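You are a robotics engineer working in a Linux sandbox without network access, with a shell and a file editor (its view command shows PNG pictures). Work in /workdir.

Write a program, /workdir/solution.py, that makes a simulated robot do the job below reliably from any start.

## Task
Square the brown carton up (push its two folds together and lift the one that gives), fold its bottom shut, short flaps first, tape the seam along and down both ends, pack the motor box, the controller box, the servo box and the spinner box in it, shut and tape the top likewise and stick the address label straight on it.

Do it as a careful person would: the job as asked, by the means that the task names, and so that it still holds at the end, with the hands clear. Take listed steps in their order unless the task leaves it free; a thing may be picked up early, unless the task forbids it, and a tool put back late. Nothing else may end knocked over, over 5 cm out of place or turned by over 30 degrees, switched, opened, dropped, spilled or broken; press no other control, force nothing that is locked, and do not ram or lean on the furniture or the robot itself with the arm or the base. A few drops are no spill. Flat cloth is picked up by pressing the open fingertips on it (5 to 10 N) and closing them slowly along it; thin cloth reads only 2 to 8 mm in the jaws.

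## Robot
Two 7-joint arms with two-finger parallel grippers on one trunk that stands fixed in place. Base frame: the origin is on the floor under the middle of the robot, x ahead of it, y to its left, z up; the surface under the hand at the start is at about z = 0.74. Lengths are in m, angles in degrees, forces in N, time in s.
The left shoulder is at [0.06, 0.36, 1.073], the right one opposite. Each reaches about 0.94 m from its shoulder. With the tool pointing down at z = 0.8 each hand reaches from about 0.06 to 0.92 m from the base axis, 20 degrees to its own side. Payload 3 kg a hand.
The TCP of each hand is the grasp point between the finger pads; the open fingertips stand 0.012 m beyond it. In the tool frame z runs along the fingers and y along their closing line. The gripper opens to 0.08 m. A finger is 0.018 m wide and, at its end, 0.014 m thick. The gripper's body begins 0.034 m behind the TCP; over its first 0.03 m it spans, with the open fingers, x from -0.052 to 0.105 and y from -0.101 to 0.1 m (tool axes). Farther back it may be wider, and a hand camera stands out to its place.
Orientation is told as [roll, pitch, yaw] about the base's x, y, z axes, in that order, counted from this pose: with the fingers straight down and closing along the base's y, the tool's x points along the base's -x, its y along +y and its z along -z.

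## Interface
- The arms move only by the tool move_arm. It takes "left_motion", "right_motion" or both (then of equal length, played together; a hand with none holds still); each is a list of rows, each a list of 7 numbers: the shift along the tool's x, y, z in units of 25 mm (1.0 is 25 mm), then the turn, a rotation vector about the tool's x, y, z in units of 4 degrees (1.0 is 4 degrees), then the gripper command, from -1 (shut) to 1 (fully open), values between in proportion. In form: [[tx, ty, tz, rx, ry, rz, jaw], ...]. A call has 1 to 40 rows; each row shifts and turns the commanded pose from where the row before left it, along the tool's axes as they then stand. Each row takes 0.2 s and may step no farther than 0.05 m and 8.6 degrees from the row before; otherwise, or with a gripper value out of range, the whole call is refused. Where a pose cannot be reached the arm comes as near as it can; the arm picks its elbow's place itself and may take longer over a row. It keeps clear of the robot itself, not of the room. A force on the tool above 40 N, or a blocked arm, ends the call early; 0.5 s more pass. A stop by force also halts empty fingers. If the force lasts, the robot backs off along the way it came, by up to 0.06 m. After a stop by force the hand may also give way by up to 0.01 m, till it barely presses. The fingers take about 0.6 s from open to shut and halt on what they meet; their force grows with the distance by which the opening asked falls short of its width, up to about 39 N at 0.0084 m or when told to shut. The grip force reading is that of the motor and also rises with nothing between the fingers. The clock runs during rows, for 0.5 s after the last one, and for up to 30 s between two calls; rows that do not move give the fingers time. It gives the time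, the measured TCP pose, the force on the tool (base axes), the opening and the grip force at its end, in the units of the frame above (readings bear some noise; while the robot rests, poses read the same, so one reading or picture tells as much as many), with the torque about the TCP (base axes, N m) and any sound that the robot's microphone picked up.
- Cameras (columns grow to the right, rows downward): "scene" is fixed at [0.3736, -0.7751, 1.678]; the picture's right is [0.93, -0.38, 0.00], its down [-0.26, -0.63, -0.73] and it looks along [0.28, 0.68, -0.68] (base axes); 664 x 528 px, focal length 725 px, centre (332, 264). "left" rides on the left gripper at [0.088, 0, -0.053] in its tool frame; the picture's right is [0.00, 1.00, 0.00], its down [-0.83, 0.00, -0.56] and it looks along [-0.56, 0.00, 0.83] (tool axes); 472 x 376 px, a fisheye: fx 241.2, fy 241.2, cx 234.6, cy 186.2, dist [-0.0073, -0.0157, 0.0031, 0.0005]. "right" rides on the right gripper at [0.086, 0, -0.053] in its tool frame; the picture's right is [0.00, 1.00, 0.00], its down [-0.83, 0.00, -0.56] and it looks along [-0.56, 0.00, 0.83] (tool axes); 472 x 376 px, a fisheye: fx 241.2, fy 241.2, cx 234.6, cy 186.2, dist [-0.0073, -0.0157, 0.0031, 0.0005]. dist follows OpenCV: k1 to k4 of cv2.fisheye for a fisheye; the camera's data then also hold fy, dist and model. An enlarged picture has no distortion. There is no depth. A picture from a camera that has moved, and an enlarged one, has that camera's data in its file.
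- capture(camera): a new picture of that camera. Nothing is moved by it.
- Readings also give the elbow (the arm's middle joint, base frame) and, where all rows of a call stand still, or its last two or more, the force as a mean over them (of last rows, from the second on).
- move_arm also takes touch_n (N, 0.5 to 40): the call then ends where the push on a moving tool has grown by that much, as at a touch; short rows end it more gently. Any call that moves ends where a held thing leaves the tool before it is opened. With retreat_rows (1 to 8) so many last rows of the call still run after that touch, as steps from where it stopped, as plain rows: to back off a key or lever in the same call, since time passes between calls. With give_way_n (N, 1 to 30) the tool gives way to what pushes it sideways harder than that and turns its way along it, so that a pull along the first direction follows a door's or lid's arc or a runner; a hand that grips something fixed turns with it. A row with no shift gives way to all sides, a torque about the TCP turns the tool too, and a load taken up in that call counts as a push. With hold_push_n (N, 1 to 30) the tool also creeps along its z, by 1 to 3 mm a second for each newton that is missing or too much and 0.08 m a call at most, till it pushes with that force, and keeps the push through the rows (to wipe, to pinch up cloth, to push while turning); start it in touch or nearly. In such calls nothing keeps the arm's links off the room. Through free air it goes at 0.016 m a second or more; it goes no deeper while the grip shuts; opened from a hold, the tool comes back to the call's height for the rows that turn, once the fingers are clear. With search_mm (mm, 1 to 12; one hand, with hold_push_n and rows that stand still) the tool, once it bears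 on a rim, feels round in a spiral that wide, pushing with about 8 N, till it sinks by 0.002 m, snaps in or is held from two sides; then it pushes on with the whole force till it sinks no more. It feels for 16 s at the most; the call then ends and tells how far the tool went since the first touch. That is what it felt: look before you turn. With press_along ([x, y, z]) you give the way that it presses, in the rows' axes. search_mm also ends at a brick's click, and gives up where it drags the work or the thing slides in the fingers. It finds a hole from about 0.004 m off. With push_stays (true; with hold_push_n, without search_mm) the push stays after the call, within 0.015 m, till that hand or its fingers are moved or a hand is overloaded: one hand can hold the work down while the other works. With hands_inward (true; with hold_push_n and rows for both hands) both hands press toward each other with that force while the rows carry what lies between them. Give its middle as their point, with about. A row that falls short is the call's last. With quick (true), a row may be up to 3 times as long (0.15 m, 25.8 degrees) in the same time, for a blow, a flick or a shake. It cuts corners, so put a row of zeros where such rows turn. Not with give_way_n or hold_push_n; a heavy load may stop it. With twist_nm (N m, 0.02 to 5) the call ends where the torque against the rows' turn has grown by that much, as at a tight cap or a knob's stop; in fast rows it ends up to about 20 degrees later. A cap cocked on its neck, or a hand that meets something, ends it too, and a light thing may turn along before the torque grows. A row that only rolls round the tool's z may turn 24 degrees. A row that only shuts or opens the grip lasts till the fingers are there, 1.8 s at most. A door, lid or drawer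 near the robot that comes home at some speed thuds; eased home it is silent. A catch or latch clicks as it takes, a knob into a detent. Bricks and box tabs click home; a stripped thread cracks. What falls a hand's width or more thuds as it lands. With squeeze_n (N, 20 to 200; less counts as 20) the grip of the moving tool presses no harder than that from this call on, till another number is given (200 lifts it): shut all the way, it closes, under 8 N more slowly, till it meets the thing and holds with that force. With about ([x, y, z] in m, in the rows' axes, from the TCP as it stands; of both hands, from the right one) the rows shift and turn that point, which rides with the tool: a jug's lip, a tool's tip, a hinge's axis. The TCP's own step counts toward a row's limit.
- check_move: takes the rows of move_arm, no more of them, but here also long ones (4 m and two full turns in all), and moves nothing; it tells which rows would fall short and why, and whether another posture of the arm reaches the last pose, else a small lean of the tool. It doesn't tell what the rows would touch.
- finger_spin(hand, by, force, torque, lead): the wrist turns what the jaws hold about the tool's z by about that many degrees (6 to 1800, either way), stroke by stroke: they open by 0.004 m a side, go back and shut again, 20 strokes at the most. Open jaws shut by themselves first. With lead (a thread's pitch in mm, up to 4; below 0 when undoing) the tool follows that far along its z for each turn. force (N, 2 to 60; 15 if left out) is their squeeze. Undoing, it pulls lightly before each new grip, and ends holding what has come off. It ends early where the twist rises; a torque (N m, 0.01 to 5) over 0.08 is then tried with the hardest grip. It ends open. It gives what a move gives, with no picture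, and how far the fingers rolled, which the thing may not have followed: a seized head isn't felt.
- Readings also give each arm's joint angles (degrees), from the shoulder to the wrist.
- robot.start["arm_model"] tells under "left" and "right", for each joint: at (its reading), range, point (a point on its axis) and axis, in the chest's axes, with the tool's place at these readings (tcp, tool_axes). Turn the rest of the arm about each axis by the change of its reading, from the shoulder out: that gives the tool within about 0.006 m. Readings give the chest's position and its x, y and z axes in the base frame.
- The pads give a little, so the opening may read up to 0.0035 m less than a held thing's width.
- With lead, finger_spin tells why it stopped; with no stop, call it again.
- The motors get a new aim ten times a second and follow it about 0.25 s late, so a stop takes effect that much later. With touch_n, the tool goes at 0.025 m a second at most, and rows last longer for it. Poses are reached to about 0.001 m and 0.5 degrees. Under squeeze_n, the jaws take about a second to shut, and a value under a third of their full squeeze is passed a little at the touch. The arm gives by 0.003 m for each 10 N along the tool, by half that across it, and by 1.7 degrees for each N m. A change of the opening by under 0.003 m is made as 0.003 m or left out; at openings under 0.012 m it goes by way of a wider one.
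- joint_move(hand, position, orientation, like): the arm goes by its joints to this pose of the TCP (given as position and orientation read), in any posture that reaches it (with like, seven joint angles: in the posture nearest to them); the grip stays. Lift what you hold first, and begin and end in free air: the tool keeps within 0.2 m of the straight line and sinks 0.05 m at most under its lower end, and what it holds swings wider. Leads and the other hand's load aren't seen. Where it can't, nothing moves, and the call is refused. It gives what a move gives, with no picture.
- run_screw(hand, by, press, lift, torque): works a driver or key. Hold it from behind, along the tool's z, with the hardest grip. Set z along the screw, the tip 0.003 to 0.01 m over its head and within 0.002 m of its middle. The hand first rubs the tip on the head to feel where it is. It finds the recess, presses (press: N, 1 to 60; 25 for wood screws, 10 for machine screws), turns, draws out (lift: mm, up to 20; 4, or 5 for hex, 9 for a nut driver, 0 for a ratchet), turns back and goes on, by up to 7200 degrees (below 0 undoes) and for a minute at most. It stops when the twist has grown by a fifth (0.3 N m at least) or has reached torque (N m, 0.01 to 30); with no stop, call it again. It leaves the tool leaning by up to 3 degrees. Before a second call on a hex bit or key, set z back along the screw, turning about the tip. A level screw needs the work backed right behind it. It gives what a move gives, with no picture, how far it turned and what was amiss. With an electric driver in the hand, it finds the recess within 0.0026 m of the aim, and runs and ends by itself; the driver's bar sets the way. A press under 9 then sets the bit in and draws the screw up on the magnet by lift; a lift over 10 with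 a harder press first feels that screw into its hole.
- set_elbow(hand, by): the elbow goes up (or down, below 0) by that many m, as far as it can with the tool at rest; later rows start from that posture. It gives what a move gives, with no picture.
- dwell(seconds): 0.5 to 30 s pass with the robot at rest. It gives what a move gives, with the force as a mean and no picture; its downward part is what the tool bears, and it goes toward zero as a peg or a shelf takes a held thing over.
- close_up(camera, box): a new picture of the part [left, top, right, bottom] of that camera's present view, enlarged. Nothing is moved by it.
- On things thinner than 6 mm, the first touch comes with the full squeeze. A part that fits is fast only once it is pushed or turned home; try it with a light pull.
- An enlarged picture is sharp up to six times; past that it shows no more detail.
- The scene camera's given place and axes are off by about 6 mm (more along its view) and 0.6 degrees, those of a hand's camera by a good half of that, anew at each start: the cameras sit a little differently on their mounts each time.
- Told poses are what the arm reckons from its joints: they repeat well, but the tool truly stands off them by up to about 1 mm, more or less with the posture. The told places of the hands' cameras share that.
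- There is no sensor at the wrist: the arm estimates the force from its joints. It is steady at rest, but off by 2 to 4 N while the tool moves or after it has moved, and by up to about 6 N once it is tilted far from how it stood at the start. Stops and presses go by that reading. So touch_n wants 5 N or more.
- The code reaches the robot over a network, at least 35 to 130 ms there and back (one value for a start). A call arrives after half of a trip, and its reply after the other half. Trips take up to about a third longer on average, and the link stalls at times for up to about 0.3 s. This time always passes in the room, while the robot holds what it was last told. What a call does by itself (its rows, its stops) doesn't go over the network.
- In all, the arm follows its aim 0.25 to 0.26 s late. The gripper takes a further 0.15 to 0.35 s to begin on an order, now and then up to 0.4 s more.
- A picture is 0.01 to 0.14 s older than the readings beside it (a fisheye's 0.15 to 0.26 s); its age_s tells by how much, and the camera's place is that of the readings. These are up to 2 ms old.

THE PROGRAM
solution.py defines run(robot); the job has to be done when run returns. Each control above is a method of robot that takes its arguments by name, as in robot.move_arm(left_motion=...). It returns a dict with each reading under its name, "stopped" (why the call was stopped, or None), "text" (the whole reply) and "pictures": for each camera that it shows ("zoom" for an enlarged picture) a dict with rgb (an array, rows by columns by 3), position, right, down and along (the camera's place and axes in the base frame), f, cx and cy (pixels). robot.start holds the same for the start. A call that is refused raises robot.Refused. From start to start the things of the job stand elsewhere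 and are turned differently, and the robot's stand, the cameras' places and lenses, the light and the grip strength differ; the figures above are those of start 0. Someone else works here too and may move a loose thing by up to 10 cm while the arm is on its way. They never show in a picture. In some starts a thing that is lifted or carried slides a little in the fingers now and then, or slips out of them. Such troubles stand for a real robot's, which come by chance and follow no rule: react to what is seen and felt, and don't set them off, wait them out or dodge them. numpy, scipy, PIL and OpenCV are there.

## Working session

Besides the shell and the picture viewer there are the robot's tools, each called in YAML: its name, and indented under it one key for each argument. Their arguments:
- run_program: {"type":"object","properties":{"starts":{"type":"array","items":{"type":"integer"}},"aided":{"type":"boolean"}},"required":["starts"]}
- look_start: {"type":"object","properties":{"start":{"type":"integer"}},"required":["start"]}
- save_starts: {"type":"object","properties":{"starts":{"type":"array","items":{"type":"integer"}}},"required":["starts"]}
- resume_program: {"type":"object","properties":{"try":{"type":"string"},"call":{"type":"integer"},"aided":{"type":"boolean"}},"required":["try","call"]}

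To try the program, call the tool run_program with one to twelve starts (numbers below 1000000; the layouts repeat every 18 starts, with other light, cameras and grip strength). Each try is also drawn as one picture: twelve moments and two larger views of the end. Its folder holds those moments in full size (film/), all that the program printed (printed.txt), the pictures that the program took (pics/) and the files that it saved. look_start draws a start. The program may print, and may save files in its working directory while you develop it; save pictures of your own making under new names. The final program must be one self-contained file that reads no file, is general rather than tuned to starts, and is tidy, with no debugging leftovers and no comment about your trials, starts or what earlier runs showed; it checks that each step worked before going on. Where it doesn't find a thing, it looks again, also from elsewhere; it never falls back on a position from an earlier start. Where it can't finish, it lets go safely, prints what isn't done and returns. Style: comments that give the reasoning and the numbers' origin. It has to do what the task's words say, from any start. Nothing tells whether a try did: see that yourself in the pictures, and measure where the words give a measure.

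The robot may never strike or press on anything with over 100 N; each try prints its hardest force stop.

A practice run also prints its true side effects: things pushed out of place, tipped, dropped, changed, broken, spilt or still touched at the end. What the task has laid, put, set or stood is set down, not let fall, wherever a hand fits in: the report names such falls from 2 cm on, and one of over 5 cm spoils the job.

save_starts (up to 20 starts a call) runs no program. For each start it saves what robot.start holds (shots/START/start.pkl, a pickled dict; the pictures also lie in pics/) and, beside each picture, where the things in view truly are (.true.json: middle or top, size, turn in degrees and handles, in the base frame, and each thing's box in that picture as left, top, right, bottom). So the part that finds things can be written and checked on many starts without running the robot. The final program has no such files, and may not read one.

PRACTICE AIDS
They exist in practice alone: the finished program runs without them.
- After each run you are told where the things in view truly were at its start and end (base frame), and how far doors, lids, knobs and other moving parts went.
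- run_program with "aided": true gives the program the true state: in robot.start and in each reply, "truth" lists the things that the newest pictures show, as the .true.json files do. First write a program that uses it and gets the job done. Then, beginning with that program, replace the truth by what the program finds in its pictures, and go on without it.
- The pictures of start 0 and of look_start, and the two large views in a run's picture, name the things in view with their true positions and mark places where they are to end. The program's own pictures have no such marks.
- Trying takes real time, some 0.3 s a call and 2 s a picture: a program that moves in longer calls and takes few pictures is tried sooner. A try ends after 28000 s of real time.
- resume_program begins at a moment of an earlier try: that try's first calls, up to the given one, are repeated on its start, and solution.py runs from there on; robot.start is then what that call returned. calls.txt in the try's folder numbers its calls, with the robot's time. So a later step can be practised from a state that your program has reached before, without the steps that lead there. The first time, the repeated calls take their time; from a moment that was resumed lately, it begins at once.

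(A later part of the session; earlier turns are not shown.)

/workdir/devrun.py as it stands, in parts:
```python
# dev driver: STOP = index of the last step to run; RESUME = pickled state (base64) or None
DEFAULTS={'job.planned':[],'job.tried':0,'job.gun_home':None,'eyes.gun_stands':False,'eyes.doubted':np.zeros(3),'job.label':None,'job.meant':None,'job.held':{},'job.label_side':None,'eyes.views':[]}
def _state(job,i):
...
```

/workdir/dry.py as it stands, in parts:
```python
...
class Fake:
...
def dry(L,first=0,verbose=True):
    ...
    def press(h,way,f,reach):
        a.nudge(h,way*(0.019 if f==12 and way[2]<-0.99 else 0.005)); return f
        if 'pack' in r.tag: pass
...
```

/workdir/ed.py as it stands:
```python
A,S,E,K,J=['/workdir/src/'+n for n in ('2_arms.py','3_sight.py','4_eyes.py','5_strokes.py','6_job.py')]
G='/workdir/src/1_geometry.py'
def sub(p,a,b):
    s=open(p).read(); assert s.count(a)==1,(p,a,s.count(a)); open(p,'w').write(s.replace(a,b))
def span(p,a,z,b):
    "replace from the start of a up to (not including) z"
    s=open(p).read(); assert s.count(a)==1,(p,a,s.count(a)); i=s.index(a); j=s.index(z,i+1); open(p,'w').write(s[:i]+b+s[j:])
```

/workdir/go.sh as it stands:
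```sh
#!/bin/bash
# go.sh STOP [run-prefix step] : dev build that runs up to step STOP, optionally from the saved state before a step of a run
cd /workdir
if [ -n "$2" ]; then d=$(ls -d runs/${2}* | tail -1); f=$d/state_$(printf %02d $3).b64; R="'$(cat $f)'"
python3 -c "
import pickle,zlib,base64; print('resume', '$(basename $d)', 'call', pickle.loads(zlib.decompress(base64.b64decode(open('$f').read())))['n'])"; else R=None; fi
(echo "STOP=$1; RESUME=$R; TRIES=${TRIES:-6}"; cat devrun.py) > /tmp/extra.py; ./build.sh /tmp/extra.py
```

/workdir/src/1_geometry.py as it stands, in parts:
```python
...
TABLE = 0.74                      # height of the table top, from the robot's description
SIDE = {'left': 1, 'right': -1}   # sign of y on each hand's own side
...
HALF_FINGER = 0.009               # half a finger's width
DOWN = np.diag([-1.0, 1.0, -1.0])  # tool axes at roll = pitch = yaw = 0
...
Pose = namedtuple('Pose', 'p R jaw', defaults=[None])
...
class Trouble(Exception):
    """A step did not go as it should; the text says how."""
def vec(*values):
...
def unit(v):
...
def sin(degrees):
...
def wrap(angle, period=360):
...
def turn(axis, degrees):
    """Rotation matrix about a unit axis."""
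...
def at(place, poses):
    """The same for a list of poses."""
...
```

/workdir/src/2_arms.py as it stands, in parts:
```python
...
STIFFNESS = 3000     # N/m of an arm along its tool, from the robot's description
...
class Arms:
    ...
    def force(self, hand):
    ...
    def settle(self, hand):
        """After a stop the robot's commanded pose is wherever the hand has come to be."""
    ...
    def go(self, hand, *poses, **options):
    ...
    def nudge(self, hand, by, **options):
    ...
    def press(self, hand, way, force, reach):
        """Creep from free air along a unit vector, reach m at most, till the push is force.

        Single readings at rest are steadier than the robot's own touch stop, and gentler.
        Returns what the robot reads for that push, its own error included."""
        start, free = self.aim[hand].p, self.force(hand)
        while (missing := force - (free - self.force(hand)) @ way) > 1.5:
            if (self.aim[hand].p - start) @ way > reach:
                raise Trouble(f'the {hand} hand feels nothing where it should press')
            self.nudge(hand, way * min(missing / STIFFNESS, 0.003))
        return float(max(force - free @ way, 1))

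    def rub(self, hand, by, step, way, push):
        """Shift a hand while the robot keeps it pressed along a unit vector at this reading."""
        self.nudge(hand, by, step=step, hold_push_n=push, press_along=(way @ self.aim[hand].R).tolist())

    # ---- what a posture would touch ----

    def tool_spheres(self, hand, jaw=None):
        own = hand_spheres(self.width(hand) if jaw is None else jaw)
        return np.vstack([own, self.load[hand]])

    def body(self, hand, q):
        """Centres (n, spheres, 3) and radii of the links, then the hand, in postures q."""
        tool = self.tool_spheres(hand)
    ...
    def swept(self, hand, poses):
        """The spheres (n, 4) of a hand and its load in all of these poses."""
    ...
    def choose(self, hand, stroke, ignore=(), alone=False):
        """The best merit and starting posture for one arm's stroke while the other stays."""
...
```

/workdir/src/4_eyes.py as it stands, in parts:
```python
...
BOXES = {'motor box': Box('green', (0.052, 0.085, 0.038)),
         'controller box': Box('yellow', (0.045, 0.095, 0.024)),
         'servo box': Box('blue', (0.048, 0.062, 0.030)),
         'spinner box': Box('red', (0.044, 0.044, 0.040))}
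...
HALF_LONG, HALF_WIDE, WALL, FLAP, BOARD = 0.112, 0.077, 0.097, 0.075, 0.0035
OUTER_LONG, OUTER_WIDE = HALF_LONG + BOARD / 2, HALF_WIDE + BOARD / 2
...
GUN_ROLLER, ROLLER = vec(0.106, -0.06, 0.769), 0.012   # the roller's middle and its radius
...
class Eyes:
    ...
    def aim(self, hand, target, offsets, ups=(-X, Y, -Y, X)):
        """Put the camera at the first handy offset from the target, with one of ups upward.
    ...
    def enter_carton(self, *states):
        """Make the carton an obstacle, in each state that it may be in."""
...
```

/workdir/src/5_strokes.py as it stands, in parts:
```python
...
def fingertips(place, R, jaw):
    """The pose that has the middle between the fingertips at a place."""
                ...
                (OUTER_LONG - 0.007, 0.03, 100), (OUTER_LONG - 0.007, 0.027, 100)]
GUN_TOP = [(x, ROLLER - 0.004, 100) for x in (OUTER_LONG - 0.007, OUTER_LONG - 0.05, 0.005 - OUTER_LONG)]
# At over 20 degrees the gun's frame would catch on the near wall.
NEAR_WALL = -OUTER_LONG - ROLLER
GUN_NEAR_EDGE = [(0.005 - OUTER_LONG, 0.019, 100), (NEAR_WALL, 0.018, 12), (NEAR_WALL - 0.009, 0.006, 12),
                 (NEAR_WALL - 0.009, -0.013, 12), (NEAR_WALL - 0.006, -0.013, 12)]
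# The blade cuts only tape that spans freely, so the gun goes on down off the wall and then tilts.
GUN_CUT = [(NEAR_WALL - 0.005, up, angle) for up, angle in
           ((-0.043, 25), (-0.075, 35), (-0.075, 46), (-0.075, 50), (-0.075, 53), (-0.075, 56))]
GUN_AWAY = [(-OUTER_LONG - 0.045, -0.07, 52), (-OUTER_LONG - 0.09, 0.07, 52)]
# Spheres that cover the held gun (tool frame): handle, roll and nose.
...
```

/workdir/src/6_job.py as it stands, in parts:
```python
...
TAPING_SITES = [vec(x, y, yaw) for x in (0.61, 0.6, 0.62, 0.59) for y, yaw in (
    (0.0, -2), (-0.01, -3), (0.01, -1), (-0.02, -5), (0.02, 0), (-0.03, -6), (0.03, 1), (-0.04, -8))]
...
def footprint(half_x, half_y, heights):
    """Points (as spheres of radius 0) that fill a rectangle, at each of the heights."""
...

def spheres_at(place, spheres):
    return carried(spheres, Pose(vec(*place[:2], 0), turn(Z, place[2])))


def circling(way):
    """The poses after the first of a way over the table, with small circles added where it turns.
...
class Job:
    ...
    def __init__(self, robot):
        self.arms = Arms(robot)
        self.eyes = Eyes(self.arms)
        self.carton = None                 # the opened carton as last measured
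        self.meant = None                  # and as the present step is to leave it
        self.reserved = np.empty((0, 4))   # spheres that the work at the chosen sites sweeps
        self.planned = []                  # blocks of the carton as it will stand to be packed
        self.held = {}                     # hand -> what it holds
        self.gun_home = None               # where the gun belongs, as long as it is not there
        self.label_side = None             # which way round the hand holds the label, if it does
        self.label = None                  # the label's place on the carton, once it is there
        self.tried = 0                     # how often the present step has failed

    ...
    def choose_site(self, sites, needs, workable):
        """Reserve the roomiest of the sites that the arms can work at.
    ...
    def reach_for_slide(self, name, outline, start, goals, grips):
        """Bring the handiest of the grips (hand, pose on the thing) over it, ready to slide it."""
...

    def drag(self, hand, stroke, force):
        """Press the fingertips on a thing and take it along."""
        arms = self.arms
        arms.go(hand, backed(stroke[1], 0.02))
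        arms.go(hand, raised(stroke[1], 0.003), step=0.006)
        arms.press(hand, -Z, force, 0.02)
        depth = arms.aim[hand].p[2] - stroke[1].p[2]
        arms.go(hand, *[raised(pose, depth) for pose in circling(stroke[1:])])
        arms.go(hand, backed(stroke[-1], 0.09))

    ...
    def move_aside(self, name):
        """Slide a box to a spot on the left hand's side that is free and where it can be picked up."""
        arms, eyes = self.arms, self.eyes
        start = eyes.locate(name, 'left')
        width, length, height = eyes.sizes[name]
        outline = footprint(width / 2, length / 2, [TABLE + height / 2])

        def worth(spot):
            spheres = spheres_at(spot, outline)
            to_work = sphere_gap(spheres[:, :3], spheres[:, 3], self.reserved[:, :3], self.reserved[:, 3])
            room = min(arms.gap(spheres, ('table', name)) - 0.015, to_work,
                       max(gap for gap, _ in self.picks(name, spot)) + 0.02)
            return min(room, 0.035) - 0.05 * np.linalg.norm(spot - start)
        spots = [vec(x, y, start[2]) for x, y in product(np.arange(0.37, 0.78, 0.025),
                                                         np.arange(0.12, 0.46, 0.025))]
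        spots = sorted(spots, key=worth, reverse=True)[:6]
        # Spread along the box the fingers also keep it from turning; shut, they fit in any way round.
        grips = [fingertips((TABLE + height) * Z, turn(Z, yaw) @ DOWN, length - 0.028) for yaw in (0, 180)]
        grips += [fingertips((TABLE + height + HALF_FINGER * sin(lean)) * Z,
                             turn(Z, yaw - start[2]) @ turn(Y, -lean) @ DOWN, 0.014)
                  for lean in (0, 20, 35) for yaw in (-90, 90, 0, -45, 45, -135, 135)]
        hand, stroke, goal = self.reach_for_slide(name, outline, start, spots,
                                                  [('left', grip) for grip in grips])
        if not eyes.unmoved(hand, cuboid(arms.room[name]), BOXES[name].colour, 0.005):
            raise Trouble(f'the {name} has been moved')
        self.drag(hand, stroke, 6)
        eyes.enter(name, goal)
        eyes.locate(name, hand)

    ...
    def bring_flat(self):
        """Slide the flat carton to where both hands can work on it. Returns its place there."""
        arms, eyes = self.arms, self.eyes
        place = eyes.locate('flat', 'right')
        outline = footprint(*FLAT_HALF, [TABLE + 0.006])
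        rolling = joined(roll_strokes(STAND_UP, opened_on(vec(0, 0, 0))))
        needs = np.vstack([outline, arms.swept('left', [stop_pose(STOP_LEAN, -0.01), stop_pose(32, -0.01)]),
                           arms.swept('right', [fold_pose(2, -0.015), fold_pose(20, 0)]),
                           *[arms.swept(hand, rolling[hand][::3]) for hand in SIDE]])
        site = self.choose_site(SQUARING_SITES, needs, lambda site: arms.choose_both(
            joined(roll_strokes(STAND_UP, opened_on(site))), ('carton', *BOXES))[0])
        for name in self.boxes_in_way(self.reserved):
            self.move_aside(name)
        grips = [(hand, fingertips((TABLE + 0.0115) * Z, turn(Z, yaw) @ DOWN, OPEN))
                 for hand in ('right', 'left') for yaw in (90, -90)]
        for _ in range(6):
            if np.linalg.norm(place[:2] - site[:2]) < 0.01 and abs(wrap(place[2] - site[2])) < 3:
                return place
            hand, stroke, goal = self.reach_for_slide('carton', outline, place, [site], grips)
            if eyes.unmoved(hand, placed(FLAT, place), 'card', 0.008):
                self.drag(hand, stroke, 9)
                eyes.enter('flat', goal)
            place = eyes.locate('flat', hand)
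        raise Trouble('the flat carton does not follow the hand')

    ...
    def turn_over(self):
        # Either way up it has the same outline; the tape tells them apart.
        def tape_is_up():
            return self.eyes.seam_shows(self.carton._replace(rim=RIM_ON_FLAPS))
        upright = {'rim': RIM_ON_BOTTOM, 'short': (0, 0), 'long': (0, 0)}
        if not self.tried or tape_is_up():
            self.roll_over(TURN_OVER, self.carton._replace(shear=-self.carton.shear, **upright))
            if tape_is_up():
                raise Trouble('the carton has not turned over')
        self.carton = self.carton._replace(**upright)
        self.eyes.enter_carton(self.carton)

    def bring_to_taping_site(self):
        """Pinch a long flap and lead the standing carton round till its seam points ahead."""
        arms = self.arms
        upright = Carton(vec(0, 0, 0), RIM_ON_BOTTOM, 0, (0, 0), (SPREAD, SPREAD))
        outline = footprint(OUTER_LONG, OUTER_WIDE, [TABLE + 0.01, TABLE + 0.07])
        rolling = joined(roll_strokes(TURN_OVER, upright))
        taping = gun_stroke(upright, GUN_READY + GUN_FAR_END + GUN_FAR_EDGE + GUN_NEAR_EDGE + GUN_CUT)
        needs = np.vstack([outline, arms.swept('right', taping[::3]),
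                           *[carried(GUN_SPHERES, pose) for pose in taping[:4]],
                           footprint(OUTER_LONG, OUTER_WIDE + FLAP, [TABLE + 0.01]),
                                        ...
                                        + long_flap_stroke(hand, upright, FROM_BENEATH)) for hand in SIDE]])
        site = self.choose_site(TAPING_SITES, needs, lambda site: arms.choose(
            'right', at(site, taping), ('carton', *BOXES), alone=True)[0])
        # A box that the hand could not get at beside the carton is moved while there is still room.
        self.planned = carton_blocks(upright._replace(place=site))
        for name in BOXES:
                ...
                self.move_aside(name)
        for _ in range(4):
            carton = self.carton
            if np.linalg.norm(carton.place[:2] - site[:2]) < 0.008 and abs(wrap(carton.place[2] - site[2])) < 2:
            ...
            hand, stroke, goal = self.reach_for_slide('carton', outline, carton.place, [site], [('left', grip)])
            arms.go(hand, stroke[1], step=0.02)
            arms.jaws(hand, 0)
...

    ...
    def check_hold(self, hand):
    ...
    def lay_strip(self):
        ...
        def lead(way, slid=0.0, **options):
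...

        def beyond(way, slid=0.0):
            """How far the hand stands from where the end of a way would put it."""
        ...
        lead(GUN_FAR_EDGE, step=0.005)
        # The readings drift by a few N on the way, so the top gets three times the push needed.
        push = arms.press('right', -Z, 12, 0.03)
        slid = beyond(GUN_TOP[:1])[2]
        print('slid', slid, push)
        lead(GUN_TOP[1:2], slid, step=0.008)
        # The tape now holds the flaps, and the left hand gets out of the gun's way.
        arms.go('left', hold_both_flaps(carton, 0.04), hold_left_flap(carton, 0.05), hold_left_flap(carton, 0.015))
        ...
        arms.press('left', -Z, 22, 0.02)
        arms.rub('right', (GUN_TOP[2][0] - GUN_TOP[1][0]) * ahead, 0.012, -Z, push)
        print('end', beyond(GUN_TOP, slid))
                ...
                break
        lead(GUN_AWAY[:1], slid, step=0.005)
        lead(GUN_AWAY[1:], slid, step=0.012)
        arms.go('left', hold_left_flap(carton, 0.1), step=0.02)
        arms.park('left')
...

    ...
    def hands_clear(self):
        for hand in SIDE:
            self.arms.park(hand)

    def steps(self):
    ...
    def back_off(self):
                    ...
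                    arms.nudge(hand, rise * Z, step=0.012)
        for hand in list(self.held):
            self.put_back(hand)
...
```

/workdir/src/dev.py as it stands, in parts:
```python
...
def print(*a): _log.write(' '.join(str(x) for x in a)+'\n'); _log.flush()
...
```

```bash
cd /workdir && python3 - <<'E'
from ed import *
span(A,'        Single readings at rest are steadier','    # ---- what a posture would touch','''        Single readings at rest are steadier than the robot's own touch stop, and gentler."""
        start, free = self.aim[hand].p, self.force(hand)
        while (missing := force - (free - self.force(hand)) @ way) > 1.5:
            if (self.aim[hand].p - start) @ way > reach:
                raise Trouble(f'the {hand} hand feels nothing where it should press')
            self.nudge(hand, way * min(missing / STIFFNESS, 0.003))

    def rub(self, hand, by, step, way, force, free):
        """Shift a hand while the robot keeps it pressed along a unit vector.

        The robot goes by its own reading, so the error that it had in free air is added."""
        self.nudge(hand, by, step=step, hold_push_n=float(max(force - free @ way, 1)),
                   press_along=(way @ self.aim[hand].R).tolist())

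''')
span(J,'        # The readings drift by a few N on the way','        lead(GUN_TOP[1:2]','''        # The readings drift by a few N on the way, so the top gets three times the push needed.
        free = arms.force('right')
        arms.press('right', -Z, 12, 0.03)
        slid = beyond(GUN_TOP[:1])[2]
        print('slid', slid, free)
''')
span(J,"        arms.rub('right', (GUN_TOP[2][0]","        lead(GUN_AWAY[:1]",'''        arms.rub('right', (GUN_TOP[2][0] - GUN_TOP[1][0]) * ahead, 0.012, -Z, 12, free)
        lead(GUN_NEAR_EDGE, slid, step=0.02)
        # Much over 6 N would shove the carton, or turn the level gun in a weak grip.
        free = arms.force('right')
        with suppress(Trouble):
            arms.press('right', ahead, 5, 0.016)
        arms.rub('right', -0.03 * Z, 0.004, ahead, 7, free)
        # The cut is made from where the roller has found the wall; 1 mm of that is the gun's give.
        wall = beyond([(NEAR_WALL, -0.043, 12)], slid) @ ahead - 0.001
        print('wall', wall, free)
        arms.nudge('right', -0.008 * ahead)
        arms.settle('right')
        for x, up, angle in GUN_CUT:
            lead([(x + wall, up, angle)], slid, step=0.01, swing=3)
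            # Should the gun meet the carton before its blade meets the tape, that tears as it leaves.
            if 'snap' in arms.reading['text'] or (free - arms.force('right')) @ ahead > 5:
                break
''')
sub(J,'''        lead(GUN_AWAY[:1], slid, step=0.005)
        lead(GUN_AWAY[1:], slid, step=0.012)
''','''        lead([(x + wall - 0.015, up, angle)], slid, step=0.005)
        lead([(x - 0.07, 0.07, angle)], slid, step=0.012)
''')
sub(K,'''GUN_AWAY = [(-OUTER_LONG - 0.045, -0.07, 52), (-OUTER_LONG - 0.09, 0.07, 52)]''','''GUN_AWAY = [(NEAR_WALL - 0.075, 0.07, 52)]''')
sub(J,'''        lead([(x - 0.07, 0.07, angle)], slid, step=0.012)''','''        lead(GUN_AWAY, slid, step=0.012)''')
sub(K,"(-0.075, 35), (-0.075, 46), (-0.075, 50), (-0.075, 53), (-0.075, 56))]","(-0.075, 35), (-0.075, 42), (-0.075, 46), (-0.075, 50), (-0.075, 53),\n            (-0.075, 56))]")
sub(K,"(NEAR_WALL - 0.009, 0.006, 12),\n                 (NEAR_WALL - 0.009, -0.013, 12), (NEAR_WALL - 0.006, -0.013, 12)]","(NEAR_WALL - 0.013, 0.006, 12),\n                 (NEAR_WALL - 0.013, -0.013, 12), (NEAR_WALL - 0.01, -0.013, 12)]")
sub(K,"GUN_TOP = [(x, ROLLER - 0.004, 100)","GUN_TOP = [(x, ROLLER - 0.006, 100)")
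span(J,'''        for hand in SIDE:
            with suppress(Trouble):
                if hand in self.held:''','        for hand in list(self.held):','''        # The right hand first: tape may have to tear, while the left still holds the carton.
        for hand in ('right', 'left'):
            with suppress(Trouble):
                if hand in self.held:
                    self.check_hold(hand)
            # 0.98 m is a hand's length above the carton's open flaps; 0.1 m of free tape tears.
            rise = max(0.98 - arms.aim[hand].p[2], 0.13 if hand == 'right' and hand in self.held else 0)
            if rise > 0:
                with suppress(Trouble):
                    arms.nudge(hand, rise * Z, step=0.012)
''')
sub(J,"    def drag(self, hand, stroke, force):","    def drag(self, hand, stroke, force, step):")
sub(J,"circling(stroke[1:])])","circling(stroke[1:])], step=step)")
sub(J,"self.drag(hand, stroke, 6)","self.drag(hand, stroke, 6, 0.005)")
sub(J,"self.drag(hand, stroke, 9)","self.drag(hand, stroke, 9, 0.02)")
span(J,"        # Spread along the box the fingers","        hand, stroke, goal = self.reach_for_slide(name","""        # Pressed in the middle of its top, a box would tip rather than slide.
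        behind = 0.012 * turn(Z, -start[2]) @ unit((start - spots[0]) * vec(1, 1, 0))
        top = (TABLE + height) * Z
        # Spread along the box the fingers also keep it from turning; shut, they fit in any way round.
        grips = [fingertips(top + behind * X, turn(Z, yaw) @ DOWN, length - 0.028) for yaw in (0, 180)]
        grips += [fingertips(top + behind + HALF_FINGER * sin(lean) * Z,
                             turn(Z, yaw - start[2]) @ turn(Y, -lean) @ DOWN, 0.014)
                  for lean in (0, 20, 35) for yaw in (-90, 90, 0, -45, 45, -135, 135)]
""")
sub(J,'''    def bring_to_taping_site(self):
        """Pinch a long flap and lead the standing carton round till its seam points ahead."""
''','''    def bring_to_taping_site(self):
''')
sub(J,'''        site = self.choose_site(TAPING_SITES, needs, lambda site: arms.choose(
            'right', at(site, taping), ('carton', *BOXES), alone=True)[0])''','''        self.site = self.choose_site(TAPING_SITES, needs, lambda site: arms.choose(
            'right', at(site, taping), ('carton', *BOXES), alone=True)[0])''')
sub(J,"upright._replace(place=site))","upright._replace(place=self.site))")
sub(J,"        outline = footprint(OUTER_LONG, OUTER_WIDE, [TABLE + 0.01, TABLE + 0.07])\n","")
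sub(J,"needs = np.vstack([outline, arms.swept('right', taping[::3]),","needs = np.vstack([STANDING_OUTLINE, arms.swept('right', taping[::3]),")
sub(J,'''def spheres_at(place, spheres):''','''STANDING_OUTLINE = footprint(OUTER_LONG, OUTER_WIDE, [TABLE + 0.01, TABLE + 0.07])


def spheres_at(place, spheres):''')
span(J,'''        for _ in range(4):
            carton = self.carton''','''            arms.go(hand, stroke[1], step=0.02)''','''        self.lead_to_site(0.008, 2)

    def lead_to_site(self, distance, angle):
        """Pinch an upright long flap and lead the empty carton till it is this near to its site."""
        arms = self.arms
        for _ in range(4):
            carton = self.carton
            off = carton.place - self.site
            if np.linalg.norm(off[:2]) < distance and abs(wrap(off[2])) < angle:
                return
            reach = FLAP - 0.015
            grip = Pose(vec(0, OUTER_WIDE - reach * sin(carton.long[0]), carton.rim + reach), DOWN, 0.05)
            hand, stroke, goal = self.reach_for_slide('carton', STANDING_OUTLINE, carton.place,
                                                      [self.site], [('left', grip)])
''')
sub(J,'''        self.eyes.enter_carton(self.carton)

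''','''        self.eyes.enter_carton(self.carton)
        self.lead_to_site(0.015, 3)   # taping and turning may have shifted it

''')
sub(J,"        self.planned = []                  # blocks of the carton as it will stand to be packed\n","        self.site = None                   # where the carton is taped and packed,\n        self.planned = []                  # and its blocks there\n")
s=open('dry.py').read()
s=s.replace("a.nudge(h,way*(0.019 if f==12 and way[2]<-0.99 else 0.005)); return f","a.nudge(h,way*(0.021 if f==12 and way[2]<-0.99 else 0.005))")
open('dry.py','w').write(s)
E
sed -i "s/DEFAULTS={/DEFAULTS={'job.site':vec(0.59,-0.01,-3),/" devrun.py; ./go.sh 20;  (timeout 500 python3 dry.py 10 & timeout 500 python3 dry.py 5; wait) 2>&1 | grep -v '^[0-9]* [a-z]' | cut -c1-260; grep -n "def turn_over" -A14 src/6_job.py
```

```text
10 (True, ['[  0.44  -0.07 -96.  ]', '[ 0.61  0.   -2.  ]', 'aside motor box', 'aside servo box'], (np.float64(0.006), 'left-label in pack the spinner box'))
5 (True, ['[  0.44  -0.15 -90.  ]', '[ 0.61  0.   -2.  ]', 'aside motor box', 'aside spinner box'], (np.float64(0.007), 'arms tape the bottom'))
381:    def turn_over(self):
382-        # Either way up it has the same outline; the tape tells them apart.
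383-        def tape_is_up():
384-            return self.eyes.seam_shows(self.carton._replace(rim=RIM_ON_FLAPS))
385-        upright = {'rim': RIM_ON_BOTTOM, 'short': (0, 0), 'long': (0, 0)}
386-        if not self.tried or tape_is_up():
387-            self.roll_over(TURN_OVER, self.carton._replace(shear=-self.carton.shear, **upright))
388-            if tape_is_up():
389-                raise Trouble('the carton has not turned over')
390-        self.carton = self.carton._replace(**upright)
391-        self.eyes.enter_carton(self.carton)
392-        self.lead_to_site(0.015, 3)   # taping and turning may have shifted it
393-
394-    def bring_to_taping_site(self):
395-        arms = self.arms
```

```bash
cd /workdir; wc -l src/*; cat build.sh go.sh sm.sh; ls runs | tail -5
```

```text
   135 src/1_geometry.py
   388 src/2_arms.py
   237 src/3_sight.py
   494 src/4_eyes.py
   249 src/5_strokes.py
   823 src/6_job.py
    90 src/dev.py
  2416 total
#!/bin/bash
# build.sh [extra.py] : dev build (src parts + dev hooks + extra); build.sh final : the plain file
cd /workdir
if [ "$1" = final ]; then cat src/[0-9]*.py > solution.py; else cat src/[0-9]*.py src/dev.py $1 > solution.py; fi
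python3 -m py_compile solution.py
#!/bin/bash
# go.sh STOP [run-prefix step] : dev build that runs up to step STOP, optionally from the saved state before a step of a run
cd /workdir
if [ -n "$2" ]; then d=$(ls -d runs/${2}* | tail -1); f=$d/state_$(printf %02d $3).b64; R="'$(cat $f)'"
python3 -c "
import pickle,zlib,base64; print('resume', '$(basename $d)', 'call', pickle.loads(zlib.decompress(base64.b64decode(open('$f').read())))['n'])"; else R=None; fi
(echo "STOP=$1; RESUME=$R; TRIES=${TRIES:-6}"; cat devrun.py) > /tmp/extra.py; ./build.sh /tmp/extra.py
#!/bin/bash
# sm.sh NNN : one-screen summary of all starts of a run
for d in $(ls -d runs/${1}* | sort -t t -k3 -n); do echo "## $d: $(grep '^== ' $d/log.txt | tail -1 | cut -c1-40) $(tail -1 $d/log.txt | cut -c1-60)"
awk '/^== /{s=$2} /Trouble|FAILED|MOVED|JUMP|REFUSED|leant|thud|askew/{print "  s" s ": " $0}' $d/log.txt | grep -v '^  s\(7\|9\|1[0-9]\): .*JUMP \(motor\|contr\|servo\|spinner\)([56][0-9][0-9],-\?[0-9]\?[0-9],' | sed 's/; the commanded pose[^|]*//; s/ q[-0-9,]* / /; s/stopped in row//' | cut -c1-${W:-150} | awk '!seen[$0]++' | head -${N:-6}; done
073_start3
074_start3
075_start3
075_start5
076_start3
```

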